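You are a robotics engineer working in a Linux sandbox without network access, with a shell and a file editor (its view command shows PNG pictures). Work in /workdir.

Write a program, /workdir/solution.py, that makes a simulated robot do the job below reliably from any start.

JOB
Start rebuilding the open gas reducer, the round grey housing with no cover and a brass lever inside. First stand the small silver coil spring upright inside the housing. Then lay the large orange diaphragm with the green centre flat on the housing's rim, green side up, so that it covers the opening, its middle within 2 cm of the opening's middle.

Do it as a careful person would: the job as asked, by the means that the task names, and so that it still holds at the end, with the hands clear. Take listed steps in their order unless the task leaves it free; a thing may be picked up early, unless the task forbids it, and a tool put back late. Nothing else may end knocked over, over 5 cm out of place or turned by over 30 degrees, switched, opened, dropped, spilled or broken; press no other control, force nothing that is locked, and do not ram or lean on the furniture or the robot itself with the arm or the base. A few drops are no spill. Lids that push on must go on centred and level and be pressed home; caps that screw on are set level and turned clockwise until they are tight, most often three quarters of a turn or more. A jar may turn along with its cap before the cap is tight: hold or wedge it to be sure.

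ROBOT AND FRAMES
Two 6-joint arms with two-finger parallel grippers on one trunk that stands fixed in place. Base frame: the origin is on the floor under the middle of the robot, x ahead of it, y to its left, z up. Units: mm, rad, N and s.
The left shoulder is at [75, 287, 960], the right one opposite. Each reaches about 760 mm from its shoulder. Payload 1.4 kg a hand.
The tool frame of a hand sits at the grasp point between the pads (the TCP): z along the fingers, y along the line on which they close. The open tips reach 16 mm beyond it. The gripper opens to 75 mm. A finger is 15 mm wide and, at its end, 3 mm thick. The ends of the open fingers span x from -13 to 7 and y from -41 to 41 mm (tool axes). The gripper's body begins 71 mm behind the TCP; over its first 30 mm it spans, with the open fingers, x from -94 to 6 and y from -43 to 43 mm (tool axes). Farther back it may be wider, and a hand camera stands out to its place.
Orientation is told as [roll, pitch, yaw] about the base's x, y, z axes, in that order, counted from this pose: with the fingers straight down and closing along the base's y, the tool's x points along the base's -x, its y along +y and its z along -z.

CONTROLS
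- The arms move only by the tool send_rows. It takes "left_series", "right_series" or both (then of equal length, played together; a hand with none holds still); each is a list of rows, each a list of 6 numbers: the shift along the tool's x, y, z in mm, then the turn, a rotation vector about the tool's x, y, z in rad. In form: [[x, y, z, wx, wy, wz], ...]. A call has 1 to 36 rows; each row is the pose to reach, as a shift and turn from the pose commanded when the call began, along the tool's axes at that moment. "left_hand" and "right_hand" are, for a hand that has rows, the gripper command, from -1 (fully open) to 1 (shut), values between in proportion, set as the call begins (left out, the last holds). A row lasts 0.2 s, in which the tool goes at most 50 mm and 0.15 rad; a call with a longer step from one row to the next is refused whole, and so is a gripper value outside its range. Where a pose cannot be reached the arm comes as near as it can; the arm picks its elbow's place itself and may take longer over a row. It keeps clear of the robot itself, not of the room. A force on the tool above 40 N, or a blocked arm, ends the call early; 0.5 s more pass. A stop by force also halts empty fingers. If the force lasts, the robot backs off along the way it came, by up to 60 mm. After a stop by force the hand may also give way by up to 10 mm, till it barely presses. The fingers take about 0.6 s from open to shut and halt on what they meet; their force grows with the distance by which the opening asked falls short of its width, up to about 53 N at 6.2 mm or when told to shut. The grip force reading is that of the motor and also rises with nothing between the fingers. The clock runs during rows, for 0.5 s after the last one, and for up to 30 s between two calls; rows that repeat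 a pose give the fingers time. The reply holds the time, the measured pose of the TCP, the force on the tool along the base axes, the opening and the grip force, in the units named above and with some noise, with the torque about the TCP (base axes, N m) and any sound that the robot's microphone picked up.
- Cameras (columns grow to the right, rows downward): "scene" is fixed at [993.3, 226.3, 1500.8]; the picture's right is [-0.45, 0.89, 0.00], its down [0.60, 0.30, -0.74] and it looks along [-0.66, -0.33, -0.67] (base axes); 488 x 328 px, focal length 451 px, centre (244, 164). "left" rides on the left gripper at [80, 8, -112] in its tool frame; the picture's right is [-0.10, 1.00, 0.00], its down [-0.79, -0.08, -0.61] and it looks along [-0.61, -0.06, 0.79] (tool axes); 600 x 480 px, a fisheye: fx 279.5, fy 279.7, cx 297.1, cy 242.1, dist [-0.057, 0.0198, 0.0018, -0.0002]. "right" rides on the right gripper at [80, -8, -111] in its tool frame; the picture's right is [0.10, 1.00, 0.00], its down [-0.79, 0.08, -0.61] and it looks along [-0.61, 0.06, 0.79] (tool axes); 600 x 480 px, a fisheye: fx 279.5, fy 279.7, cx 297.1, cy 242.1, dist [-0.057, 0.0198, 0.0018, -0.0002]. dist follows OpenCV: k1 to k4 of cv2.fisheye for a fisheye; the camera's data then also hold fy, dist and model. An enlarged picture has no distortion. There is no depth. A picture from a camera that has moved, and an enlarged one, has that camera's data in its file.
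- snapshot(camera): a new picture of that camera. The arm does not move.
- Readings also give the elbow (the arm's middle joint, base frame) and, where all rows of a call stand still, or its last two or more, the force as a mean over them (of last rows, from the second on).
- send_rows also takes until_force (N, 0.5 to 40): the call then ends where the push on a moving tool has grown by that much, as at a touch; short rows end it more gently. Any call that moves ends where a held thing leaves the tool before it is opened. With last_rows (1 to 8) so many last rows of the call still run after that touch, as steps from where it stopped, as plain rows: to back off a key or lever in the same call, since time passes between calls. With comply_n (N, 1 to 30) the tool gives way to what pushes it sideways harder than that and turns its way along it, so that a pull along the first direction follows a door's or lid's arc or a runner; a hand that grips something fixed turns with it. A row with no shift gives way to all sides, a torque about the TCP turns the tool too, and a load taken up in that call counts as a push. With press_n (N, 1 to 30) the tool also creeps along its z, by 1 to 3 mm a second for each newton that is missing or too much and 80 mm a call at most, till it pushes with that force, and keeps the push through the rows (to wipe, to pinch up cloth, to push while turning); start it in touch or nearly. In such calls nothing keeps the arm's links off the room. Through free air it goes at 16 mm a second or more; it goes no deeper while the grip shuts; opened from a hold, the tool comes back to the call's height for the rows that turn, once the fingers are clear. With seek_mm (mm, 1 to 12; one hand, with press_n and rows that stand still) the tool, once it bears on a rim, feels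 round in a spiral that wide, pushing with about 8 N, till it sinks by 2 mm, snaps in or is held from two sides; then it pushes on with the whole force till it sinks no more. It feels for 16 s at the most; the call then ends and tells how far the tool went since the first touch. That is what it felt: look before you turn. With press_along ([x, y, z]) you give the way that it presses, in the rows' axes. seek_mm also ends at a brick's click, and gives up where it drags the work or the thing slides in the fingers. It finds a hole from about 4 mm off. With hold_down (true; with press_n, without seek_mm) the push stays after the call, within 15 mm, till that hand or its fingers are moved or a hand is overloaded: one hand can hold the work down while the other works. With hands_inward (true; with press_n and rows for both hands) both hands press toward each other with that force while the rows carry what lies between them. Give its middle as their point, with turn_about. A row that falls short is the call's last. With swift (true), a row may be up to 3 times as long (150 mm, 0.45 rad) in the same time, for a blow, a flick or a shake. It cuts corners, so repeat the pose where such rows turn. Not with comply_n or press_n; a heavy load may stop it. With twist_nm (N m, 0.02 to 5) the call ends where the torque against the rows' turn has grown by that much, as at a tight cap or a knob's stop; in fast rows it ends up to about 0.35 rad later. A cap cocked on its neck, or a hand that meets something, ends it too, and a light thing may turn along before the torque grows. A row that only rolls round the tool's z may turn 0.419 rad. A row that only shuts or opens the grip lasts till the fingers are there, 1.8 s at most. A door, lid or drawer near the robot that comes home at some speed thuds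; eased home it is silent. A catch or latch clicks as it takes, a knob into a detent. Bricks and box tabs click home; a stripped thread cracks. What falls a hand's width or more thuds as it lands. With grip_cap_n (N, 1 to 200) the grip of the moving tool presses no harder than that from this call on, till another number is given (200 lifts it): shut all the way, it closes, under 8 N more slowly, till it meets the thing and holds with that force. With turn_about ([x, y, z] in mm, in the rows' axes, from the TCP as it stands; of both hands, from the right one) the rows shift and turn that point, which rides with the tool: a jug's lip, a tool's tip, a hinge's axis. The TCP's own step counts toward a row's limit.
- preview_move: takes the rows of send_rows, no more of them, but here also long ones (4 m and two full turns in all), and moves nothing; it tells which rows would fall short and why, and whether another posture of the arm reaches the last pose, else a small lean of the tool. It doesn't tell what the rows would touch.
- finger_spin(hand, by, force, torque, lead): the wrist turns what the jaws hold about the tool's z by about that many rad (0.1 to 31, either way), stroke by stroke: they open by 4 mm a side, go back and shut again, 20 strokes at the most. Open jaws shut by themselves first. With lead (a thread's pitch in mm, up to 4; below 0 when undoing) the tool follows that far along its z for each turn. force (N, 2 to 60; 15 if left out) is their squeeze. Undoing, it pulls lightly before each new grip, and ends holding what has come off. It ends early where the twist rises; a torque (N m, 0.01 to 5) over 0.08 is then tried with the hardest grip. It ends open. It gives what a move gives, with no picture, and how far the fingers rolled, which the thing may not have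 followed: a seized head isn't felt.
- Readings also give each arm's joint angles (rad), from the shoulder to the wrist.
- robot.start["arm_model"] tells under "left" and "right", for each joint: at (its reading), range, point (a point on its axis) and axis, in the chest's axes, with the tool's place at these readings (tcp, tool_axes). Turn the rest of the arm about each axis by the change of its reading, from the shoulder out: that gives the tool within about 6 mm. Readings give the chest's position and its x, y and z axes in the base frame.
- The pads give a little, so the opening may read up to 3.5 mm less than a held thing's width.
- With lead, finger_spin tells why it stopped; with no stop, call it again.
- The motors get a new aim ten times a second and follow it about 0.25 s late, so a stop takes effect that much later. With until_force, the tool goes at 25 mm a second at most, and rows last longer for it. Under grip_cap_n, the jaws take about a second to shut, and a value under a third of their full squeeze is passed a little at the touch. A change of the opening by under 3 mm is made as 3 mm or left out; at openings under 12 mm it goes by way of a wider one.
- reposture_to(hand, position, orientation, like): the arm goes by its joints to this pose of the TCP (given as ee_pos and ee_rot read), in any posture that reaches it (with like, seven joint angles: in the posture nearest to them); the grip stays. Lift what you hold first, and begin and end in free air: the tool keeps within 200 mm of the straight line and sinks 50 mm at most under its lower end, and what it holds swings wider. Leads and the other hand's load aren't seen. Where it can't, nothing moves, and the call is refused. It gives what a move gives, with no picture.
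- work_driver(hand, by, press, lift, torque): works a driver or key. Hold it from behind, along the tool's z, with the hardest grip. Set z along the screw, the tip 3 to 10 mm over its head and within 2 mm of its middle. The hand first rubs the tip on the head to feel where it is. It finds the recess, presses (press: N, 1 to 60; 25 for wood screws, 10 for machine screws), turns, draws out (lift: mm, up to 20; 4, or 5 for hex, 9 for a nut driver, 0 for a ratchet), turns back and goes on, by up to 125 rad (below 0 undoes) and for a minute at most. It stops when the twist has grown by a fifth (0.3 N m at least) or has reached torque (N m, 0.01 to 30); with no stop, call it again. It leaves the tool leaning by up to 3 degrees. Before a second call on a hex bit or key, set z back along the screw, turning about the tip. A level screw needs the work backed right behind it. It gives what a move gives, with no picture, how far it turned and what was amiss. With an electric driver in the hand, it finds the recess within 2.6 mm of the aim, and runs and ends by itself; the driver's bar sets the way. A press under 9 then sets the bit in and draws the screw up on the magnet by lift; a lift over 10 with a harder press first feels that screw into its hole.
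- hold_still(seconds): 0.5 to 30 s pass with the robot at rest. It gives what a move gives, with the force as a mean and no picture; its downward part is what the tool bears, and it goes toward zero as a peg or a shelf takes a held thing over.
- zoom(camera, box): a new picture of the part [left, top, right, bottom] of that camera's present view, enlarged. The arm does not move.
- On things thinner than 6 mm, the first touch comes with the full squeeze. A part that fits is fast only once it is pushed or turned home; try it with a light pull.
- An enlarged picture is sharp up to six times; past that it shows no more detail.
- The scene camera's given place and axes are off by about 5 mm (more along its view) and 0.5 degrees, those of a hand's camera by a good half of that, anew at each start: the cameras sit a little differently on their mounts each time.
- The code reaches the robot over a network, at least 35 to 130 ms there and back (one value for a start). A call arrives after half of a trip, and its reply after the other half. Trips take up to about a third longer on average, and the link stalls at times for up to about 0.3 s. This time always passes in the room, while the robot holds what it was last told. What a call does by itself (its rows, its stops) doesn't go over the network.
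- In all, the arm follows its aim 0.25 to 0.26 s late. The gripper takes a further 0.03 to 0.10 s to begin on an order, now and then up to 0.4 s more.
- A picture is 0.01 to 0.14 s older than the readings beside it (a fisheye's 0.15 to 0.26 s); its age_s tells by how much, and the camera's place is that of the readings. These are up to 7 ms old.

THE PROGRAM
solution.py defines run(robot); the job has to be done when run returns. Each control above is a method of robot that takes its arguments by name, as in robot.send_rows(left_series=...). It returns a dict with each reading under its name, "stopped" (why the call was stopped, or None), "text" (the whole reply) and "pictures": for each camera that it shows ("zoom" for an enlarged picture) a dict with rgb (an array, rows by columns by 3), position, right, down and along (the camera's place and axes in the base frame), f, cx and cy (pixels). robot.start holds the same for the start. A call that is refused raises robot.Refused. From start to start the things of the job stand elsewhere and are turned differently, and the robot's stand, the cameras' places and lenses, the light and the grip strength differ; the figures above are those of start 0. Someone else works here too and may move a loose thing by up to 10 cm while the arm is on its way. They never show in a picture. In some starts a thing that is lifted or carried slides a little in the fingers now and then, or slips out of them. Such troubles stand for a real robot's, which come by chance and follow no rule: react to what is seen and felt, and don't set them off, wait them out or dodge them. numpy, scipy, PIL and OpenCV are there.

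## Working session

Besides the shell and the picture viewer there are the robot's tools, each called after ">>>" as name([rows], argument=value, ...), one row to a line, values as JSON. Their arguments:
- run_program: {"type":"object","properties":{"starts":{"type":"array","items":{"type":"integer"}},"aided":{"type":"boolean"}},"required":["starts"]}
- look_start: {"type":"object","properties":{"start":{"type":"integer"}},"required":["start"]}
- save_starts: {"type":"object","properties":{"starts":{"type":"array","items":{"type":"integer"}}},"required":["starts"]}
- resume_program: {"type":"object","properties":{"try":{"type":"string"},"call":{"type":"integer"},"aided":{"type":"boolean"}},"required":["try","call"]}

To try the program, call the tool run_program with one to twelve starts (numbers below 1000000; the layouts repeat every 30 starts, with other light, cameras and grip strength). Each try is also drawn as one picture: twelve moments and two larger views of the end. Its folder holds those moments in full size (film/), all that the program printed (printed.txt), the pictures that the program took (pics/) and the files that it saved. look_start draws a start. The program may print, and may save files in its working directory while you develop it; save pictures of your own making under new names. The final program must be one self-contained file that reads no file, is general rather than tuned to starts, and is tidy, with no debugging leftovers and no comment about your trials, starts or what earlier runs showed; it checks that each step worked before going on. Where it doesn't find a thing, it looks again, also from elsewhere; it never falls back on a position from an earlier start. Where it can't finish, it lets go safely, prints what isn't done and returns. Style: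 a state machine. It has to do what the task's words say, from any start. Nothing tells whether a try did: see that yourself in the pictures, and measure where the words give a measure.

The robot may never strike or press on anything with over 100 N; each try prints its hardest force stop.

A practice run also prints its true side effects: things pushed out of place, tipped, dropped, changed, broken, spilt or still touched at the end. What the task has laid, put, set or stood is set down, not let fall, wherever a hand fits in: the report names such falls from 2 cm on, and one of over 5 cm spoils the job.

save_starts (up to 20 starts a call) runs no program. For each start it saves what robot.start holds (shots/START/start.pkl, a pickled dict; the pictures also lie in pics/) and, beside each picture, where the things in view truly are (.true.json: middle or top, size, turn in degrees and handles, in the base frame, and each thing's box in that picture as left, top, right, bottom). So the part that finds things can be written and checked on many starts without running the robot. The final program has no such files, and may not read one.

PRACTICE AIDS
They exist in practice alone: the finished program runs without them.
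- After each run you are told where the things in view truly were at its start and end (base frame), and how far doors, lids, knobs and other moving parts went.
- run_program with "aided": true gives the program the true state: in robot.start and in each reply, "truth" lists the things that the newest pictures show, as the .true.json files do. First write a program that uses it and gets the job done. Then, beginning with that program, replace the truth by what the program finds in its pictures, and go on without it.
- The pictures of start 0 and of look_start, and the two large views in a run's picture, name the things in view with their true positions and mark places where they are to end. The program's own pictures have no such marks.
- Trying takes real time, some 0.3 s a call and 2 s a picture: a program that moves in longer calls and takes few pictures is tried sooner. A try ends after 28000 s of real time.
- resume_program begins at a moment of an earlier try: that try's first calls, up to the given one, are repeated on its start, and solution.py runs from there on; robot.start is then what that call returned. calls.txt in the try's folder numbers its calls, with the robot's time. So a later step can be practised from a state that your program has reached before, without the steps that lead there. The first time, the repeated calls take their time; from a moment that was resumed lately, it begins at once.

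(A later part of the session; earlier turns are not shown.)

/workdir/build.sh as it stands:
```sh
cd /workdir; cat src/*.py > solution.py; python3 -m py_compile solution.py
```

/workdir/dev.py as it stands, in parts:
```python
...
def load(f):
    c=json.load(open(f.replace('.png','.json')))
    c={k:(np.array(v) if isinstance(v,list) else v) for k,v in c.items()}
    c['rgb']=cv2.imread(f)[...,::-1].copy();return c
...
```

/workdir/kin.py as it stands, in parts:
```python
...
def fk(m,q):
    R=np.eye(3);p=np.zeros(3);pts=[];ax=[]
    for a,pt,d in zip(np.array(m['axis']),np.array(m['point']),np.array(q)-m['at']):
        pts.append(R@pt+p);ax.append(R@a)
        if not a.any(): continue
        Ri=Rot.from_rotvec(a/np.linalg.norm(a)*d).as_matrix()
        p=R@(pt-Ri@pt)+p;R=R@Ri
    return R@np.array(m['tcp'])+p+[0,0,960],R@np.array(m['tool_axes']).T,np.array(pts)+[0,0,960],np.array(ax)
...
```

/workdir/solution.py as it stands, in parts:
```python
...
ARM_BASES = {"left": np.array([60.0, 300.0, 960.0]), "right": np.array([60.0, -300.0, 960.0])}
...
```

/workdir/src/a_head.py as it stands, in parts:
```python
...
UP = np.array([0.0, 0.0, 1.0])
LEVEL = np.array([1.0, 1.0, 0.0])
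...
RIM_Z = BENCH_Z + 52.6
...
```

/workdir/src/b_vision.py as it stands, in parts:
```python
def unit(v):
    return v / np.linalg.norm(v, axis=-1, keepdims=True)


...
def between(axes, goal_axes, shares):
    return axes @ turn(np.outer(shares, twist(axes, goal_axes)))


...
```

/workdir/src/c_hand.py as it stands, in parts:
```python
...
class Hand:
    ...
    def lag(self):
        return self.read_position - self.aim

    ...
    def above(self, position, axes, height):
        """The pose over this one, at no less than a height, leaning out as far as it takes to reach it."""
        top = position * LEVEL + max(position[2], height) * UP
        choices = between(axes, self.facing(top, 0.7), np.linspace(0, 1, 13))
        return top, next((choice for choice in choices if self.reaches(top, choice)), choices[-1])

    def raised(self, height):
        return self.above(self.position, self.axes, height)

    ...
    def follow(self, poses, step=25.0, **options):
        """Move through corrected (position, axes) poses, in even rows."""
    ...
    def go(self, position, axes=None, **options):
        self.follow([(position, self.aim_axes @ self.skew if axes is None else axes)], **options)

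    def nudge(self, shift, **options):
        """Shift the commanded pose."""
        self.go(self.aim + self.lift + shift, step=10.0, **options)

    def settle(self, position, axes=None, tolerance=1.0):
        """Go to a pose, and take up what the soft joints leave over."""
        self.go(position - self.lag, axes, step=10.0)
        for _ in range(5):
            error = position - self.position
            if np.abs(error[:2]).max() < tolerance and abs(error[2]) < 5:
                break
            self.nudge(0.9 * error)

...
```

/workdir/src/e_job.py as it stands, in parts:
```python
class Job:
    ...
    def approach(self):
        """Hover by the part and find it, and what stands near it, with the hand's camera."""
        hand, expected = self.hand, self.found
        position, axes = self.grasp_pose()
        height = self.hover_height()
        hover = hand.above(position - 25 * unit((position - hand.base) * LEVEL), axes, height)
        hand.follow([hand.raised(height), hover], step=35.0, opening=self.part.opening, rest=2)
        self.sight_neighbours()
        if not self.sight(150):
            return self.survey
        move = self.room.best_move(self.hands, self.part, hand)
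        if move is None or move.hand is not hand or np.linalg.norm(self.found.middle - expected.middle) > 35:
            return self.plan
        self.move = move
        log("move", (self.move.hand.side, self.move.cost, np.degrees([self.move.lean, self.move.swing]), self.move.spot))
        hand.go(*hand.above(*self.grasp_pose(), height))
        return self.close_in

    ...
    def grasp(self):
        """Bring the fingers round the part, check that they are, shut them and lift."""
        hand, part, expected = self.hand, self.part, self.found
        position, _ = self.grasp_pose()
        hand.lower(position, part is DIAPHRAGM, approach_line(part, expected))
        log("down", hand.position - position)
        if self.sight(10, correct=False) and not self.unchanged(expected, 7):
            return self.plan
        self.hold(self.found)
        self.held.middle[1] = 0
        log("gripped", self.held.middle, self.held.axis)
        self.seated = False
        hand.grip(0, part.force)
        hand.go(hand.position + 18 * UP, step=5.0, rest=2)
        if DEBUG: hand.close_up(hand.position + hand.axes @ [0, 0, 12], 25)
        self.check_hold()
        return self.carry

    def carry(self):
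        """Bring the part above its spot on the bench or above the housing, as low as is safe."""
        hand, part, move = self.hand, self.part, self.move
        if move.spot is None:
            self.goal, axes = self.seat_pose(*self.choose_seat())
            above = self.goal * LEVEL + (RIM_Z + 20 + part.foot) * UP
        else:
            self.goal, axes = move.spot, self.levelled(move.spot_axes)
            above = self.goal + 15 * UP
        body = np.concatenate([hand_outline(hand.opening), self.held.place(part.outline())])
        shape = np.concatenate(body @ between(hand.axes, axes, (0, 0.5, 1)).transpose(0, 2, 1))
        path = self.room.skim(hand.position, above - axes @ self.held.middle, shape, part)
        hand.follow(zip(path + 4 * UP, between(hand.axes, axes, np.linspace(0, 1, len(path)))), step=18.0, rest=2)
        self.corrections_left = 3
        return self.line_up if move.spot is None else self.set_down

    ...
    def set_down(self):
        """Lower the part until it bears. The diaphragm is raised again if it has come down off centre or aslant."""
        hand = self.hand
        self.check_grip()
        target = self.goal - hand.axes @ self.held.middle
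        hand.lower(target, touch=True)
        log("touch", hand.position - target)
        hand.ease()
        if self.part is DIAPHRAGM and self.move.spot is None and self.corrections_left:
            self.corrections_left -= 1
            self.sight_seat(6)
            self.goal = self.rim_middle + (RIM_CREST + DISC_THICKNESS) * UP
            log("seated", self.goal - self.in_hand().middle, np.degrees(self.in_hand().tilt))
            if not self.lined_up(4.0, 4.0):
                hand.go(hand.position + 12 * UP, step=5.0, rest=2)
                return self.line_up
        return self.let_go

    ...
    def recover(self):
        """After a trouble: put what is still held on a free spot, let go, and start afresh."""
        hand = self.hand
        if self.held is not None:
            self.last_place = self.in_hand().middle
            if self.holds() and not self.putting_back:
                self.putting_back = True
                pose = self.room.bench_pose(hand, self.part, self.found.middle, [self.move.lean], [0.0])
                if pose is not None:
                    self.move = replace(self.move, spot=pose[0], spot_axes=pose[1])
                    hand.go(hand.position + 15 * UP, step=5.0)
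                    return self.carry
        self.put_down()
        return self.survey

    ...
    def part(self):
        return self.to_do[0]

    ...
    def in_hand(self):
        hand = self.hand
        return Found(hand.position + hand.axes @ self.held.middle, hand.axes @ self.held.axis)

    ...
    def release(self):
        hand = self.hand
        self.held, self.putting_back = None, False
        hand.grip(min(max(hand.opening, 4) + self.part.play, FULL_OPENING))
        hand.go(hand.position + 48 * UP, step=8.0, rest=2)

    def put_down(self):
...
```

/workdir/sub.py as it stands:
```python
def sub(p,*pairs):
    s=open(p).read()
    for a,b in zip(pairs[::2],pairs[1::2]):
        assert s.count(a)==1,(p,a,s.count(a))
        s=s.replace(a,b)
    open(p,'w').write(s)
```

```bash
cd /workdir && grep -E -B3 "lift -(1[5-9]|2[0-9])\." runs/01[56]_*/log.txt runs/024*/log.txt | grep -v lag | cut -c1-200 | head -40; grep -B3 -E "lag \[.* -1[3-9]\.[0-9]* *\]" runs/024*/log.txt | grep -v "STATE" | cut -c1-150 | head -40
```

```text
runs/016_start43/log.txt-STATE approach spring left
runs/016_start43/log.txt-   .10 t17.1 l 18 [347.8, -164.9, 902.2] w 31.5 f [-4.2, 7.2, -1.5] 
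runs/016_start43/log.txt-sight 150 <[ 365.16 -194.45  823.84] ax[0.06 0.05 1.  ] q0.86>
runs/016_start43/log.txt:   -> [ 370.1  -190.83  808.5 ] moved [ 8.06 -0.87  0.  ] lift -15.32 [-3.91  0.29  2.16]
--
runs/024_start1/log.txt-   .20 t29.0 r 2 [424.6, -155.0, 862.8] w 32.2 f [1.1, 0.9, 1.0] 
runs/024_start1/log.txt-sight 20 <[ 425.56 -154.89  824.45] ax[-0.    0.02  1.  ] q0.94>
runs/024_start1/log.txt:   -> [ 425.42 -154.27  808.5 ] moved [-4.04 -1.1   0.  ] lift -20.25 [0.6  6.19 0.38]
runs/024_start1/log.txt-   .22 t30.2 r 2 [420.4, -156.1, 858.3] w 32.2 f [1.5, -0.6, 0.7] 
runs/024_start1/log.txt-sight 20 <[ 425.47 -153.27  808.  ] ax[-0.01  0.    1.  ] q0.91>
runs/024_start1/log.txt:   -> [ 425.31 -153.25  808.5 ] moved [-0.11  1.02  0.  ] lift -19.73 [0.48 6.46 0.46]
--
runs/024_start1/log.txt-down [ 0.02 -0.15  0.42]
runs/024_start1/log.txt-sight 10 <[ 424.99 -153.61  808.16] ax[-0.01 -0.    1.  ] q0.85>
runs/024_start1/log.txt:   -> [ 424.42 -153.88  808.5 ] moved [-0.89 -0.63  0.  ] lift -19.73 [0.48 6.46 0.46]
--
runs/024_start1/log.txt-STATE line_up spring right
runs/024_start1/log.txt-rim <[458.42 155.76 859.55] ax[ 0.01 -0.05  1.  ] q0.43>
runs/024_start1/log.txt:   -> [459.06 153.69 852.6 ] lift -25.03 [ 2.8   7.14 -1.14]
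--
runs/024_start1/log.txt-   .38 t54.2 r 2 [430.8, 137.0, 907.4] w 15.9 f [-3.6, -3.2, -1.1] 
runs/024_start1/log.txt-rim <[459.21 154.34 854.05] ax[-0.  0.  1.] q0.41>
runs/024_start1/log.txt:   -> [459.19 154.37 852.6 ] lift -26.48 [ 2.74  7.15 -1.09]
--
runs/024_start1/log.txt-   .49 t67.6 r 9 [432.4, 138.7, 924.9] w 27.8 f [-2.9, -4.7, -1.1] 
runs/024_start1/log.txt-sight 20 <[438.74 141.96 838.42] ax[ 0.01 -0.01  1.  ] q0.81>
runs/024_start1/log.txt:   -> [438.84 142.03 838.3 ] moved [3.91 1.66 0.  ] lift -26.48 [ 2.74  7.15 -1.09]
--
runs/024_start1/log.txt-   .51 t72.0 r 12 [539.0, -156.7, 919.0] w 27.8 f [3.7, 1.7, -0.7] 
runs/024_start1/log.txt-sight 150 <[ 532.89 -168.85  797.18] ax[-0.    0.01  1.  ] q0.50>
runs/024_start1/log.txt:   -> [ 532.76 -167.87  803.  ] moved [-36.24 -18.06   0.  ] lift -20.54 [ 2.27  7.21 -0.73]
--
runs/024_start1/log.txt-   .54 t75.3 r 6 [502.7, -174.9, 914.6] w 27.8 f [4.6, 1.9, 1.1] 
runs/024_start1/log.txt-sight 150 <[ 535.2  -171.99  802.61] ax[-0.02  0.03  1.  ] q0.55>
runs/024_start1/log.txt:   -> [ 533.56 -169.11  803.  ] moved [ 0.8  -1.24  0.  ] lift -19.73 [0.67 7.71 0.49]
--
runs/024_start1/log.txt-   .58 t79.1 r 5 [530.9, -169.9, 886.4] w 27.8 f [3.9, 0.2, 2.0] 
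runs/024_start1/log.txt-sight 20 <[ 531.86 -166.48  803.06] ax[0. 0. 1.] q0.55>
runs/024_start1/log.txt:   -> [ 531.86 -166.32  803.  ] moved [-1.7   2.79  0.  ] lift -19.79 [0.56 7.66 0.58]
runs/024_start1/log.txt-   .60 t80.8 r 4 [526.9, -168.2, 863.8] w 27.8 f [0.5, -1.3, 1.7] 
runs/024_start1/log.txt-   .68 t88.4 r 6 [529.2, -171.1, 843.5] w 5.1 f [-2.6, -2.0, 5.2] 
runs/024_start1/log.txt-      lag [ 4.04 -4.11 12.74]
runs/024_start1/log.txt-   .69 t90.8 r 9 [523.2, -173.3, 848.4] w 5.1 f [-0.3, 0.4, -3.0] 
runs/024_start1/log.txt:      lag [ -6.   -2.2 -13.1]
--
runs/024_start15/log.txt-IN PLACE? spring [ 22.58 -14.88 -14.3 ] 0.0
runs/024_start15/log.txt-plan ('right', np.float64(0.673618369974683), array([10.,  0.]), array([418.39, -46.38, 803.  ]))
runs/024_start15/log.txt-   .121 t184.3 l 2 [510.0, 119.4, 894.9] w 28.3 f [8.0, -3.1, 0.5]  stops so far: 1, the hardest at 40 N
runs/024_start15/log.txt:      lag [ -0.9   -0.2  -13.11]
--
runs/024_start4/log.txt-TROUBLE the arm fell short
runs/024_start4/log.txt-   .28 t34.2 l 3 [425.0, -96.2, 906.1] w 16.2 f [2.9, -3.0, 0.4] 
runs/024_start4/log.txt:      lag [ -2.2   2.3 -13.1]
runs/024_start4/log.txt-   .29 t35.4 l 3 [426.2, -98.1, 896.5] w 16.2 f [4.8, -4.8, -0.3] 
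runs/024_start4/log.txt-      lag [ -2.54   2.01 -12.7 ]
runs/024_start4/log.txt-   .30 t36.6 l 3 [426.2, -97.5, 885.1] w 16.2 f [1.0, -1.8, -0.7] 
runs/024_start4/log.txt:      lag [ -3.24   2.89 -14.1 ]
runs/024_start4/log.txt-   .31 t37.7 l 3 [426.5, -98.4, 875.5] w 16.2 f [2.6, -2.2, -0.2] 
runs/024_start4/log.txt:      lag [ -3.64   2.69 -13.7 ]
runs/024_start4/log.txt-   .32 t38.9 l 3 [427.7, -99.4, 867.7] w 16.2 f [4.5, -4.9, 0.9] 
runs/024_start4/log.txt-      lag [ -2.93   1.76 -11.5 ]
runs/024_start4/log.txt-   .33 t40.1 l 3 [426.4, -97.8, 855.2] w 16.2 f [3.6, -4.1, -0.3] 
runs/024_start4/log.txt:      lag [ -3.88   2.73 -14.  ]
--
runs/024_start4/log.txt-   .46 t54.9 l 6 [427.9, -99.9, 822.6] w 28.3 f [0.7, -0.1, 1.5] 
runs/024_start4/log.txt-      lag [-1.89 -0.7  10.48]
runs/024_start4/log.txt-   .47 t57.4 l 10 [424.5, -96.4, 852.2] w 28.3 f [0.8, -0.1, -2.4] 
runs/024_start4/log.txt:      lag [ -3.4   3.5 -18.4]
runs/024_start4/log.txt-   .48 t58.7 l 3 [423.3, -94.1, 898.4] w 28.3 f [8.1, -8.5, 0.6] 
runs/024_start4/log.txt:      lag [ -1.2    2.3  -13.74]
--
runs/024_start4/log.txt-   .66 t81.8 l 6 [428.0, -98.0, 824.2] w 16.2 f [-0.8, 1.9, 1.9] 
runs/024_start4/log.txt-      lag [-2.7   0.81  0.08]
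runs/024_start4/log.txt-   .67 t83.6 l 6 [424.1, -94.5, 825.4] w 16.2 f [-0.7, -0.4, -2.5] 
runs/024_start4/log.txt:      lag [ -3.9   3.5 -16.8]
--
runs/024_start4/log.txt-   .82 t104.6 l 6 [553.7, 83.4, 847.3] w 28.1 f [-2.9, 1.6, 1.0] 
runs/024_start4/log.txt-      lag [0.85 0.16 0.9 ]
runs/024_start4/log.txt-   .83 t107.0 l 9 [550.3, 85.0, 879.1] w 28.3 f [0.4, 0.4, -1.3] 
runs/024_start4/log.txt:      lag [ -3.4   1.6 -16.2]
```

```bash
cd /workdir && cat > tmp.py <<'EOF'
from sub import sub
sub("src/c_hand.py",
'''    def settle(self, position, axes=None, tolerance=1.0):
''',
'''    def rise(self, by, step=5.0):
        """Go straight up; and on, where the arm sags much."""
        self.go(self.position + by * UP, step=step, rest=2)
        if self.lag[2] < -8:
            self.nudge(-self.lag[2] * UP, rest=2)

    def settle(self, position, axes=None, tolerance=1.0):
''')
sub("src/e_job.py",
'''        hand.go(hand.position + 18 * UP, step=5.0, rest=2)
''', '''        hand.rise(18)
''',
'''        hand.follow(zip(path + 4 * UP, between(hand.axes, axes, np.linspace(0, 1, len(path)))), step=18.0, rest=2)
''',
'''        path += max(-hand.lag[2], 4) * UP
        hand.follow(zip(path, between(hand.axes, axes, np.linspace(0, 1, len(path)))), step=18.0, rest=2)
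''',
'''                hand.go(hand.position + 12 * UP, step=5.0, rest=2)
''', '''                hand.rise(12)
''',
'''                    hand.go(hand.position + 15 * UP, step=5.0)
''', '''                    hand.rise(max(min(RIM_Z + 30 - self.in_hand().middle[2], 15), 0))
''',
'''        hand.go(hand.position + 48 * UP, step=8.0, rest=2)
''', '''        hand.rise(48, step=8.0)
''',
'''        hover = hand.above(position - 25 * unit((position - hand.base) * LEVEL), axes, height)
        hand.follow([hand.raised(height), hover], step=35.0, opening=self.part.opening, rest=2)
''',
'''        hover = hand.above(position - 25 * unit((position - hand.base) * LEVEL), axes, height + 20)
        hand.follow([hand.raised(height + 10), hover], step=35.0, opening=self.part.opening, rest=2)
''')
EOF
python3 tmp.py; sh build.sh
```

```text
(no output)
```

>>> run_program(starts=[6,0,5,7,8,9,10,12], aided=true)

```text
start 6: the program ran to its end; ended at 225 s after 182 calls; force stops 0; side effects: none; picture: runs/025_start6/film.png
truly, at the start (base frame, mm): idle spring middle [444.0, 12.0, 808.0], turned 24.0 degrees; reducer two top [512.0, 176.0, 830.0], turned 83.0 degrees; orange diaphragm middle [495.0, -195.0, 808.0], turned -36.0 degrees; open reducer rim top [512.0, 176.0, 854.0], turned 118.0 degrees; reducer valve lever middle [511.0, 164.0, 840.0], turned to -0.0 degrees (shut 0.0, open 14.0); flat gas reducer middle [508.0, 193.0, 827.0], turned 83.0 degrees
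truly, at the end (base frame, mm): reducer two top [512.0, 176.0, 830.0], turned 83.0 degrees; orange diaphragm middle [512.0, 181.0, 863.0], turned 14.0 degrees; open reducer rim top [512.0, 176.0, 854.0], turned 118.0 degrees; flat gas reducer middle [508.0, 193.0, 827.0], turned 83.0 degrees; teal solenoid coil middle [695.0, -352.0, 825.0], turned -125.0 degrees; hex key middle [675.0, -481.0, 807.0], turned -88.0 degrees; thread tape spool middle [695.0, -240.0, 813.0], turned -80.0 degrees
truly, parts that move: reducer valve lever turns from 0 (shut) to 14 (open) degrees: -0 at the start, -0 to -0 on the way, -0 at the end; probe rod slides from -85 (shut) to 0 (open) mm: -0 at the start, -0 to -0 on the way, -0 at the end
Trouble in line_up: PRACTICE DROP
Done: the spring stands in the housing and the diaphragm lies on its rim.

start 0: the program ran to its end; ended at 255 s after 185 calls; force stops 0; side effects: none; picture: runs/025_start0/film.png
truly, at the start (base frame, mm): idle spring middle [479.0, -53.0, 808.0], turned -96.0 degrees; reducer two top [494.0, 130.0, 830.0], turned 89.0 degrees; orange diaphragm middle [523.0, -190.0, 808.0], turned -47.0 degrees; open reducer rim top [494.0, 130.0, 854.0], turned 124.0 degrees; reducer valve lever middle [494.0, 118.0, 840.0], turned to -0.0 degrees (shut 0.0, open 14.0); flat gas reducer middle [488.0, 146.0, 827.0], turned 89.0 degrees
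truly, at the end (base frame, mm): reducer two top [494.0, 130.0, 830.0], turned 89.0 degrees; orange diaphragm middle [493.0, 134.0, 863.0], turned -3.0 degrees; open reducer rim top [494.0, 130.0, 854.0], turned 124.0 degrees; flat gas reducer middle [488.0, 146.0, 827.0], turned 89.0 degrees; teal solenoid coil middle [695.0, -352.0, 825.0], turned -125.0 degrees; hex key middle [675.0, -481.0, 807.0], turned -88.0 degrees
truly, parts that move: reducer valve lever turns from 0 (shut) to 14 (open) degrees: -0 at the start, -0 to -0 on the way, -0 at the end
Trouble in line_up: PRACTICE DROP
Done: the spring stands in the housing and the diaphragm lies on its rim.

start 5: the program ran to its end; ended at 206 s after 156 calls; force stops 0; side effects: none; picture: runs/025_start5/film.png
truly, at the start (base frame, mm): idle spring middle [419.0, -125.0, 808.0], turned 75.0 degrees; reducer two top [463.0, 168.0, 830.0], turned -7.0 degrees; orange diaphragm middle [538.0, -77.0, 808.0], turned -10.0 degrees; open reducer rim top [463.0, 168.0, 854.0], turned 28.0 degrees; reducer valve lever middle [451.0, 169.0, 840.0], turned to -0.0 degrees (shut 0.0, open 14.0); flat gas reducer middle [480.0, 173.0, 827.0], turned -7.0 degrees; hex key middle [675.0, -531.0, 807.0], turned -88.0 degrees
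truly, at the end (base frame, mm): reducer two top [463.0, 168.0, 830.0], turned -7.0 degrees; orange diaphragm middle [465.0, 171.0, 863.0], turned 10.0 degrees; open reducer rim top [463.0, 168.0, 854.0], turned 28.0 degrees; flat gas reducer middle [480.0, 173.0, 827.0], turned -7.0 degrees; thread tape spool middle [695.0, -290.0, 813.0], turned -80.0 degrees; teal solenoid coil middle [695.0, -402.0, 825.0], turned -125.0 degrees
truly, parts that move: reducer valve lever turns from 0 (shut) to 14 (open) degrees: -0 at the start, -0 to -0 on the way, -0 at the end; probe rod slides from -85 (shut) to 0 (open) mm: -0 at the start, -0 to -0 on the way, -0 at the end
Trouble in carry: the arm fell short
Done: the spring stands in the housing and the diaphragm lies on its rim.

start 7: the program ran to its end; ended at 275 s after 193 calls; force stops 0; side effects: none; picture: runs/025_start7/film.png
truly, at the start (base frame, mm): idle spring middle [408.0, -160.0, 808.0], turned 6.0 degrees; reducer two top [471.0, 151.0, 830.0], turned -49.0 degrees; orange diaphragm middle [541.0, -116.0, 808.0], turned -26.0 degrees; open reducer rim top [471.0, 151.0, 854.0], turned -14.0 degrees; reducer valve lever middle [463.0, 160.0, 840.0], turned to -0.0 degrees (shut 0.0, open 14.0); flat gas reducer middle [486.0, 143.0, 827.0], turned -49.0 degrees
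truly, at the end (base frame, mm): reducer two top [471.0, 151.0, 830.0], turned -49.0 degrees; orange diaphragm middle [472.0, 153.0, 863.0], turned 70.0 degrees; open reducer rim top [471.0, 151.0, 854.0], turned -14.0 degrees; flat gas reducer middle [486.0, 143.0, 827.0], turned -49.0 degrees; teal solenoid coil middle [695.0, -352.0, 825.0], turned -125.0 degrees; hex key middle [675.0, -481.0, 807.0], turned -88.0 degrees; thread tape spool middle [695.0, -240.0, 813.0], turned -80.0 degrees
truly, parts that move: reducer valve lever turns from 0 (shut) to 14 (open) degrees: -0 at the start, -0 to -0 on the way, -0 at the end
Trouble in line_up: PRACTICE DROP
Done: the spring stands in the housing and the diaphragm lies on its rim.

start 8: the program ran to its end; ended at 209 s after 159 calls; force stops 0; side effects: none; picture: runs/025_start8/film.png
truly, at the start (base frame, mm): idle spring middle [469.0, -53.0, 808.0], turned -27.0 degrees; reducer two top [548.0, 120.0, 830.0], turned 179.0 degrees; orange diaphragm middle [454.0, -173.0, 808.0], turned 156.0 degrees; open reducer rim top [548.0, 120.0, 854.0], turned -146.0 degrees; reducer valve lever middle [560.0, 120.0, 840.0], turned to -0.0 degrees (shut 0.0, open 14.0); flat gas reducer middle [532.0, 114.0, 827.0], turned 179.0 degrees
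truly, at the end (base frame, mm): reducer two top [547.0, 121.0, 830.0], turned 177.0 degrees; orange diaphragm middle [545.0, 120.0, 863.0], turned -171.0 degrees; open reducer rim top [547.0, 121.0, 854.0], turned -148.0 degrees; flat gas reducer middle [531.0, 116.0, 827.0], turned 177.0 degrees; teal solenoid coil middle [695.0, -352.0, 825.0], turned -125.0 degrees; hex key middle [675.0, -481.0, 807.0], turned -88.0 degrees; thread tape spool middle [695.0, -240.0, 813.0], turned -80.0 degrees
truly, parts that move: reducer valve lever turns from 0 (shut) to 14 (open) degrees: -0 at the start, -0 to -0 on the way, -0 at the end
Trouble in carry: PRACTICE DROP
Done: the spring stands in the housing and the diaphragm lies on its rim.

start 9: the program ran to its end; ended at 214 s after 154 calls; force stops 0; side effects: none; picture: runs/025_start9/film.png
truly, at the start (base frame, mm): idle spring middle [369.0, -132.0, 808.0], turned 140.0 degrees; reducer two top [445.0, 203.0, 830.0], turned 137.0 degrees; orange diaphragm middle [499.0, -91.0, 808.0], turned 93.0 degrees; open reducer rim top [445.0, 203.0, 854.0], turned 172.0 degrees; reducer valve lever middle [454.0, 195.0, 840.0], turned to -0.0 degrees (shut 0.0, open 14.0); flat gas reducer middle [429.0, 209.0, 827.0], turned 137.0 degrees
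truly, at the end (base frame, mm): reducer two top [445.0, 203.0, 830.0], turned 137.0 degrees; orange diaphragm middle [445.0, 211.0, 863.0], turned 136.0 degrees; open reducer rim top [445.0, 203.0, 854.0], turned 172.0 degrees; flat gas reducer middle [429.0, 209.0, 827.0], turned 137.0 degrees; teal solenoid coil middle [645.0, -352.0, 825.0], turned -125.0 degrees; hex key middle [625.0, -481.0, 807.0], turned -88.0 degrees; thread tape spool middle [645.0, -240.0, 813.0], turned -80.0 degrees; black knurled idle screw middle [707.0, -281.0, 912.0], turned 168.0 degrees; cotton waste wad middle [672.0, 408.0, 820.0]
truly, parts that move: reducer valve lever turns from 0 (shut) to 14 (open) degrees: -0 at the start, -0 to -0 on the way, -0 at the end; probe rod slides from -85 (shut) to 0 (open) mm: -0 at the start, -0 to -0 on the way, -0 at the end
Trouble in line_up: PRACTICE DROP
Done: the spring stands in the housing and the diaphragm lies on its rim.

start 10: the program ran to its end; ended at 155 s after 115 calls; force stops 0; side effects: none; picture: runs/025_start10/film.png
truly, at the start (base frame, mm): idle spring middle [414.0, -141.0, 808.0], turned 107.0 degrees; reducer two top [466.0, 49.0, 830.0], turned 11.0 degrees; orange diaphragm middle [549.0, -170.0, 808.0], turned -86.0 degrees; open reducer rim top [466.0, 49.0, 854.0], turned 46.0 degrees; reducer valve lever middle [454.0, 47.0, 840.0], turned to -0.0 degrees (shut 0.0, open 14.0); flat gas reducer middle [481.0, 58.0, 827.0], turned 11.0 degrees
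truly, at the end (base frame, mm): reducer two top [466.0, 49.0, 830.0], turned 11.0 degrees; orange diaphragm middle [470.0, 52.0, 863.0], turned -65.0 degrees; open reducer rim top [466.0, 49.0, 854.0], turned 46.0 degrees; flat gas reducer middle [481.0, 58.0, 827.0], turned 11.0 degrees; thread tape spool middle [695.0, -290.0, 813.0], turned -80.0 degrees; teal solenoid coil middle [695.0, -402.0, 825.0], turned -125.0 degrees
truly, parts that move: reducer valve lever turns from 0 (shut) to 14 (open) degrees: -0 at the start, -0 to -0 on the way, -0 at the end
Trouble in line_up: PRACTICE DROP
Done: the spring stands in the housing and the diaphragm lies on its rim.

start 12: the program ran to its end; ended at 155 s after 102 calls; force stops 0; side effects: none; picture: runs/025_start12/film.png
truly, at the start (base frame, mm): idle spring middle [497.0, -141.0, 808.0], turned -69.0 degrees; reducer two top [533.0, 74.0, 830.0], turned 172.0 degrees; orange diaphragm middle [502.0, -275.0, 808.0], turned 169.0 degrees; open reducer rim top [533.0, 74.0, 854.0], turned -153.0 degrees; flat gas reducer middle [516.0, 70.0, 827.0], turned 172.0 degrees; reducer valve lever middle [545.0, 72.0, 840.0], turned to -0.0 degrees (shut 0.0, open 14.0)
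truly, at the end (base frame, mm): idle spring middle [517.0, -147.0, 808.0], turned -95.0 degrees; reducer two top [533.0, 74.0, 830.0], turned 172.0 degrees; orange diaphragm middle [502.0, -275.0, 808.0], turned 169.0 degrees; open reducer rim top [533.0, 74.0, 854.0], turned -153.0 degrees; reducer valve lever middle [545.0, 72.0, 840.0], turned to -0.0 degrees (shut 0.0, open 14.0); flat gas reducer middle [516.0, 70.0, 827.0], turned 172.0 degrees
truly, parts that move: reducer valve lever turns from 0 (shut) to 14 (open) degrees: -0 at the start, -0 to -0 on the way, -0 at the end
Trouble in carry: PRACTICE DROP
Trouble in approach: the arm fell short
Trouble in recover: the arm fell short
Trouble in recover: the arm fell short
Trouble in recover: the arm fell short
Trouble in recover: the arm fell short
Trouble in recover: the arm fell short
Trouble in recover: the arm fell short
Trouble in recover: the arm fell short
Trouble in recover: the arm fell short
Trouble in recover: the arm fell short
Trouble in recover: the arm fell short
Not done: the spring is not in its place.
Not done: the diaphragm is not in its place.
```

```bash
cd /workdir && grep -A70 "PRACTICE DROP" runs/025_start12/log.txt | grep -v " lag" | cut -c1-250 | head -60;  grep -B8 -A6 "fell short" runs/025_start5/log.txt | grep -v " lag" | cut -c1-250
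```

```text
TROUBLE PRACTICE DROP
STATE recover spring right
   .42 t62.6 r 6 [495.8, -129.3, 835.7] w 16.0 f [0.3, 0.0, -2.7] 
   .43 t64.9 r 8 [492.8, -130.7, 875.8] w 16.0 f [-0.5, -0.6, -2.4] 
STATE survey spring right
   .44 t66.1 r 3 [490.0, -132.5, 905.7] w 16.0 f [-0.8, 0.0, -3.0] 
   .45 t68.7 r 10 [298.9, -330.2, 1013.0] w 75.1 f [-2.2, 0.7, -1.4] 
scan rim <[530.    67.3  850.92] ax[-0.  0.  1.] q0.56> cover None
scan dia <[ 490.14 -286.37  795.  ] ax[-0.02 -0.    1.  ] q0.51> <[ 497.02 -282.52  803.  ] ax[-0.02 -0.    1.  ] q0.51>
search spring [ 508.  -129.   808.5] <[ 511.74 -139.59  805.82] ax[ 1.   -0.06  0.01] q0.83>
STATE plan spring right
plan ('right', np.float64(0.3561364804574959), array([ 46., -23.]), array([ 512.02, -142.52,  808.5 ]))
STATE approach spring right
   .49 t74.5 r 11 [485.4, -146.8, 926.5] w 31.6 f [-0.8, -0.8, 1.6] 
search spring [ 514.   -138.87  808.5 ] <[ 514.75 -137.67  809.74] ax[ 1.   -0.06  0.05] q0.94>
sight 150 <[ 514.75 -137.67  809.74] ax[ 1.   -0.06  0.05] q0.94>
   -> [ 514.75 -137.67  808.5 ] moved [0.75 1.2  0.  ] lift -7.25 [ 4.19 -0.12  1.7 ]
move ('right', np.float64(0.38948644746237104), array([ 46.  , -22.81]), array([ 512.02, -142.52,  808.5 ]))
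   .52 t77.2 r 3 [506.1, -140.4, 905.8] w 31.6 f [-3.1, -0.6, 0.6] 
STATE close_in spring right
   .53 t79.1 r 6 [512.0, -135.0, 867.8] w 31.6 f [0.1, -2.7, 1.9] 
   .54 t80.1 r 2 [507.4, -136.5, 860.8] w 31.6 f [1.3, 0.1, 1.9] 
sight 20 <[ 515.86 -132.34  806.44] ax[ 1.   -0.04  0.04] q0.94>
   -> [ 515.86 -132.34  808.5 ] moved [1.11 5.34 0.  ] lift -5.19 [ 4.19 -0.12  1.7 ]
   .56 t82.0 r 3 [508.4, -132.6, 844.2] w 31.6 f [1.0, -0.7, 2.4] 
sight 20 <[ 514.76 -130.74  808.75] ax[ 1.   -0.03  0.04] q0.96>
   -> [ 514.76 -130.74  808.5 ] moved [-1.1  1.6  0. ] lift -5.44 [ 4.19 -0.12  1.7 ]
STATE grasp spring right
   .58 t83.9 r 3 [507.5, -130.3, 833.3] w 31.6 f [-0.2, -0.4, 2.2] 
   .59 t84.9 r 2 [508.1, -130.5, 826.3] w 31.6 f [0.3, -0.1, 1.3] 
   .60 t85.9 r 2 [508.4, -130.3, 823.7] w 31.6 f [0.0, -0.3, 1.7] 
   .61 t87.0 r 2 [508.2, -130.0, 822.6] w 31.6 f [0.8, -0.2, 1.9] 
down [ 0.46  0.45 -0.06]
sight 10 <[ 511.45 -129.02  809.22] ax[ 1.   -0.05  0.05] q0.77>
   -> [ 515.28 -128.93  808.5 ] moved [0.52 1.81 0.  ] lift -5.44 [ 4.19 -0.12  1.7 ]
gripped [ 1.45  0.   11.06] [-0.72 -0.    0.69]
   .63 t90.7 r 6 [508.2, -130.5, 822.2] w 16.0 f [-0.6, -0.6, 2.1] 
   .64 t92.7 r 7 [505.8, -132.1, 831.7] w 16.0 f [0.0, -0.3, -2.0] 
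   .65 t94.0 r 3 [505.5, -133.1, 840.2] w 16.0 f [0.0, -0.2, -2.6] 
STATE carry spring right
   .67 t101.4 r 33 [514.2, -148.8, 853.2] w 16.0 f [-5.2, 0.5, 0.6] 
STATE set_down spring right
   .68 t102.6 r 3 [516.3, -147.8, 846.0] w 16.0 f [0.5, 0.4, 1.5] 
   .69 t103.8 r 3 [515.3, -148.3, 836.6] w 16.0 f [0.9, 0.6, 1.3] 
   .70 t104.8 r 2 [513.8, -148.5, 826.8] w 16.0 f [0.4, -0.5, 1.6] 
   .71 t105.8 r 2 [514.7, -148.3, 824.5] w 16.0 f [0.9, 0.4, 1.2] 
   .72 t106.8 r 2 [514.2, -148.7, 821.9] w 16.0 f [0.9, 0.7, 1.2] 
   .73 t107.9 r 2 [514.3, -148.5, 821.5] w 16.0 f [1.7, 1.0, 3.6] 
   -> [ 422.49 -109.12  808.5 ] moved [-0.97  0.76  0.  ] lift 2.65 [-3.21 -4.05  1.49]
gripped [ 0.08  0.   11.4 ] [-0.42  0.03 -0.91]
   .23 t30.0 l 6 [419.9, -105.6, 815.1] w 16.4 f [-3.3, 3.3, 0.1] 
   .24 t32.0 l 7 [419.4, -105.9, 831.7] w 16.4 f [-3.5, 3.2, -1.6] 
STATE carry spring left
   .26 t33.6 l 5 [417.6, -105.3, 917.3] w 16.4 f [-1.1, 3.0, 0.1]  left hand out of reach, approached as far as the arm can: row 4 (row 4: the arm can't take that pose from this posture; short by 6.0 mm and 0.0 rad)
TROUBLE the arm fell short
STATE recover spring left
   .27 t34.9 l 3 [420.3, -106.8, 923.0] w 16.4 f [0.3, -1.2, 1.0] 
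STATE carry spring left
   .28 t43.1 l 36 [534.7, 205.3, 896.7] w 16.2 f [-7.5, 1.2, -1.6] 
```

```bash
cd /workdir && grep -A100 " .73 t107.9" runs/025_start12/log.txt | grep -v " lag" | cut -c1-250 | head -40; python3 -c "
import pickle, numpy as np
s=pickle.load(open('shots/0/start.pkl','rb'))
m=s['arm_model']['right']
for k in m: print(k,m[k])
"; cat kin.py | head -60
```

```text
   .73 t107.9 r 2 [514.3, -148.5, 821.5] w 16.0 f [1.7, 1.0, 3.6] 
   .74 t108.9 r 2 [514.4, -148.4, 821.4] w 16.0 f [1.0, 0.4, 2.6] 
touch [ 0.24  0.28 -1.59]
   .75 t109.9 r 2 [513.9, -148.3, 822.1] w 16.0 f [-0.5, -0.4, 1.6] 
STATE let_go spring right
   .76 t111.9 r 6 [512.5, -148.3, 820.3] w 27.9 f [0.2, -0.2, 0.4] 
   .77 t114.3 r 9 [509.4, -147.7, 859.8] w 27.9 f [-1.1, 0.6, -1.4] 
   .78 t115.5 r 3 [509.6, -147.5, 867.7] w 27.9 f [0.6, -0.4, -2.4] 
sight 20 <[ 511.97 -143.59  809.14] ax[-0.01  0.02  1.  ] q0.98>
   -> [ 511.62 -142.45  808.5 ] moved [-0.4   0.08  0.  ] lift -6.16 [4.14 1.17 1.7 ]
STATE plan spring right
plan ('right', np.float64(0.8787107001371263), array([10.,  0.]), array([482.02, -97.52, 808.5 ]))
STATE approach spring right
   .80 t118.3 r 19 [513.3, -147.3, 918.1] w 32.0 f [-10.5, -1.6, -3.4]  right hand out of reach, approached as far as the arm can: row 7 (row 7: joint 4 at its end (1 is at the shoulder); short by 2.0 mm and 0.052 rad)
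TROUBLE the arm fell short
STATE recover spring right
   .81 t120.5 r 6 [512.8, -147.3, 917.4] w 43.9 f [2.0, -0.4, 0.3] 
   .82 t121.5 r 8 [511.2, -147.4, 917.6] w 43.9 f [0.6, 0.0, -1.4]  right hand out of reach, approached as far as the arm can: row 2 (row 2: joint 4 at its end (1 is at the shoulder); short by 9.0 mm and 0.0 rad)
TROUBLE the arm fell short
STATE recover spring right
   .83 t123.5 r 6 [510.5, -147.9, 916.7] w 56.1 f [4.7, 1.5, -0.6] 
   .84 t124.6 r 8 [508.2, -147.5, 921.6] w 56.1 f [7.3, 0.7, 0.9]  right hand out of reach, approached as far as the arm can: row 2 (row 2: joint 4 at its end (1 is at the shoulder); short by 9.0 mm and 0.0 rad)
TROUBLE the arm fell short
STATE recover spring right
   .85 t126.6 r 6 [506.7, -147.8, 924.6] w 68.0 f [-3.8, -0.5, -1.5] 
   .86 t127.6 r 9 [506.1, -147.5, 927.0] w 68.0 f [7.5, 1.2, 0.2]  right hand out of reach, approached as far as the arm can: row 2 (row 2: joint 4 at its end (1 is at the shoulder); short by 9.0 mm and 0.0 rad)
TROUBLE the arm fell short
STATE recover spring right
   .87 t129.6 r 6 [506.0, -147.4, 927.0] w 75.1 f [5.0, -0.7, -1.3] 
   .88 t130.7 r 9 [503.9, -147.8, 932.6] w 75.1 f [2.3, -0.6, -1.4]  right hand out of reach, approached as far as the arm can: row 2 (row 2: joint 4 at its end (1 is at the shoulder); short by 8.0 mm and 0.0 rad)
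TROUBLE the arm fell short
STATE recover spring right
   .89 t132.5 r 6 [503.9, -147.7, 932.7] w 75.1 f [1.1, -0.3, -1.1] 
   .90 t133.5 r 9 [504.4, -147.4, 936.8] w 75.1 f [4.4, 0.0, -0.5]  right hand out of reach, approached as far as the arm can: row 2 (row 2: joint 4 at its end (1 is at the shoulder); short by 9.0 mm and 0.0 rad)
TROUBLE the arm fell short
STATE recover spring right
   .91 t135.3 r 6 [504.4, -147.4, 936.9] w 75.1 f [3.4, 0.0, -0.9] 
   .92 t136.4 r 9 [499.3, -147.9, 945.1] w 75.1 f [1.6, 0.6, -1.3]  right hand out of reach, approached as far as the arm can: row 2 (row 2: joint 4 at its end (1 is at the shoulder); short by 9.0 mm and 0.0 rad)
TROUBLE the arm fell short
STATE recover spring right
at [0.50999, 0.22305, 0.0, 1.45351, 1.46433, 1.56713, 0.50894]
range [[-2.58309, 3.01942], [-1.53589, 2.05949], [0.0, 0.0], [0.03491, 3.05433], [-1.53589, 1.53589], [0.03491, 3.10669], [-2.05949, 2.05949]]
point [[60.0, -300.0, -40.9], [77.4, -290.2, 0.0], [77.4, -290.2, 0.0], [128.4, -261.7, 257.5], [346.6, -139.7, 291.3], [381.1, -120.4, 217.3], [346.6, -139.6, 182.0]]
axis [[0.0, 0.0, 1.0], [-0.4881, 0.8728, 0.0], [0.0, 0.0, 0.0], [-0.4881, 0.8728, 0.0], [-0.4881, 0.8728, 0.0], [-0.8728, -0.4881, -0.0006], [-0.0012, 0.0034, -1.0]]
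slides [False, False, False, False, False, False, False]
tcp [302.4, -139.2, 51.0]
tool_axes [[-1.0, -0.0009, 0.0012], [-0.0009, 1.0, 0.0034], [-0.0012, 0.0034, -1.0]]
import numpy as np, pickle, json
from scipy.spatial.transform import Rotation as Rot
R0=np.diag([-1.,1,-1])
def fk(m,q):
    R=np.eye(3);p=np.zeros(3);pts=[];ax=[]
    for a,pt,d in zip(np.array(m['axis']),np.array(m['point']),np.array(q)-m['at']):
        pts.append(R@pt+p);ax.append(R@a)
        if not a.any(): continue
        Ri=Rot.from_rotvec(a/np.linalg.norm(a)*d).as_matrix()
        p=R@(pt-Ri@pt)+p;R=R@Ri
    return R@np.array(m['tcp'])+p+[0,0,960],R@np.array(m['tool_axes']).T,np.array(pts)+[0,0,960],np.array(ax)
if __name__=='__main__':
    d=pickle.load(open('shots/0/start.pkl','rb'))
    m=d['arm_model']['right']
    for q4 in (1.45,2.,2.5,2.7,2.8,2.9,3.05):
        q=list(m['at']);q[3]=q4
        p,R,pts,ax=fk(m,q);print(q4,np.linalg.norm(pts[4]-pts[1]))
    def need(r,z,L=500):
        for th in range(0,80):
            t=np.radians(th)
            h=r-20-(240.6*np.sin(t)-43*np.cos(t));v=z+240.6*np.cos(t)+43*np.sin(t)-960
            if np.hypot(h,v)<L: return th
        return 99
    for s in range(30):
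        t={x['name']:x for x in json.load(open(f'shots/{s}/pics/000_scene.true.json'))['things']}
        o=[]
        for n,k,z in (('idle spring','centre',850),('orange diaphragm','centre',850),('open reducer rim','top',890)):
            p=t[n][k]
            o.append([need(np.hypot(p[0]-60,p[1]-y),z) for y in (300,-300)])
        print(s,o,'spring',min(max(o[0][i],o[2][i]) for i in (0,1)),'dia',min(max(o[1][i],o[2][i]) for i in (0,1)))
```

```bash
cd /workdir && cat > t12.py <<'EOF'
import pickle,numpy as np
from kin import fk
import solution as S
d=pickle.load(open('shots/0/start.pkl','rb'));m=d['arm_model']['right']
base=S.ARM_BASES['right'];UP=S.UP;LEVEL=S.LEVEL
rng=np.random.default_rng(0);E=[]
for i in range(20000):
    q=np.array([rng.uniform(-.5,1),rng.uniform(-.2,1.3),0,rng.uniform(1,2.9),rng.uniform(.3,1.53),rng.uniform(.6,2.5),rng.uniform(-2,2)])
    p,axes,pts,ax=fk(m,q)
    if not(800<p[2]<1000) or axes[2,2]>-.6: continue
    roll_joint = p - axes @ [43.2, 0, 166.6]
    out = S.unit((roll_joint - base) * LEVEL)
    pitch = np.arctan2(axes[2, 2], axes[:, 2] @ out)
    wrist = roll_joint - base - 20 * out - 74 * (np.cos(pitch) * out + np.sin(pitch) * UP)
    stretch = np.linalg.norm(wrist)
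    fp = np.arcsin(wrist[2] / stretch) - np.arccos(min(stretch / S.ARM_LENGTH, 1))
    E.append((np.degrees(fp-pitch-q[4]),stretch-np.linalg.norm(pts[4]-pts[1]),stretch,np.degrees(q[5]),np.degrees(q[4]),np.degrees(q[3])))
E=np.array(E);print(len(E));print(np.percentile(E,[0,5,50,95,100],axis=0))
for lo in range(300,520,20):
    k=(E[:,2]>lo)&(E[:,2]<lo+20);print(lo,k.sum(),np.percentile(E[k,0],[0,50,100]) if k.any() else '')
p,axes,pts,ax=fk(m,m['at']);print(np.linalg.norm(pts[3]-pts[1]),np.linalg.norm(pts[4]-pts[3]),(p-pts[6])@axes,(p-pts[5])@axes,(p-pts[4])@axes,ax@axes)
EOF
python3 t12.py; cat runs/025_start12/calls.txt | sed -n 76,82p
```

```text
6291
[[ 14.12  -0.93 123.4   36.99  17.21  57.38]
 [ 14.39  -0.81 176.47  44.79  21.66  63.81]
 [ 15.32  -0.31 342.57  89.62  54.25 110.61]
 [ 17.57   0.33 467.45 134.86  83.38 153.88]
 [ 19.52   0.71 479.64 142.99  87.66 166.15]]
300 399 [15.41 15.61 15.77]
320 493 [15.22 15.43 15.58]
340 434 [15.05 15.26 15.41]
360 459 [14.9  15.1  15.27]
380 454 [14.73 14.97 15.11]
400 424 [14.58 14.83 15.01]
420 467 [14.43 14.68 14.85]
440 477 [14.26 14.51 14.71]
460 487 [14.12 14.38 14.63]
480 0 
500 0 
264.0445038246394 252.26509865615577 [ 44.04  -0.01 131.05] [ 78.52 -19.29 166.33] [ 43.91  -0.28 240.35] [[ 0.    0.   -1.  ]
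 [ 0.49  0.87  0.  ]
 [ 0.    0.    0.  ]
 [ 0.49  0.87  0.  ]
 [ 0.49  0.87  0.  ]
 [ 0.87 -0.49 -0.  ]
 [-0.    0.    1.  ]]
76 111.9 s send_rows
77 114.3 s send_rows
78 115.5 s send_rows
79 115.7 s zoom
80 118.3 s send_rows
81 120.5 s send_rows
82 121.5 s send_rows
```

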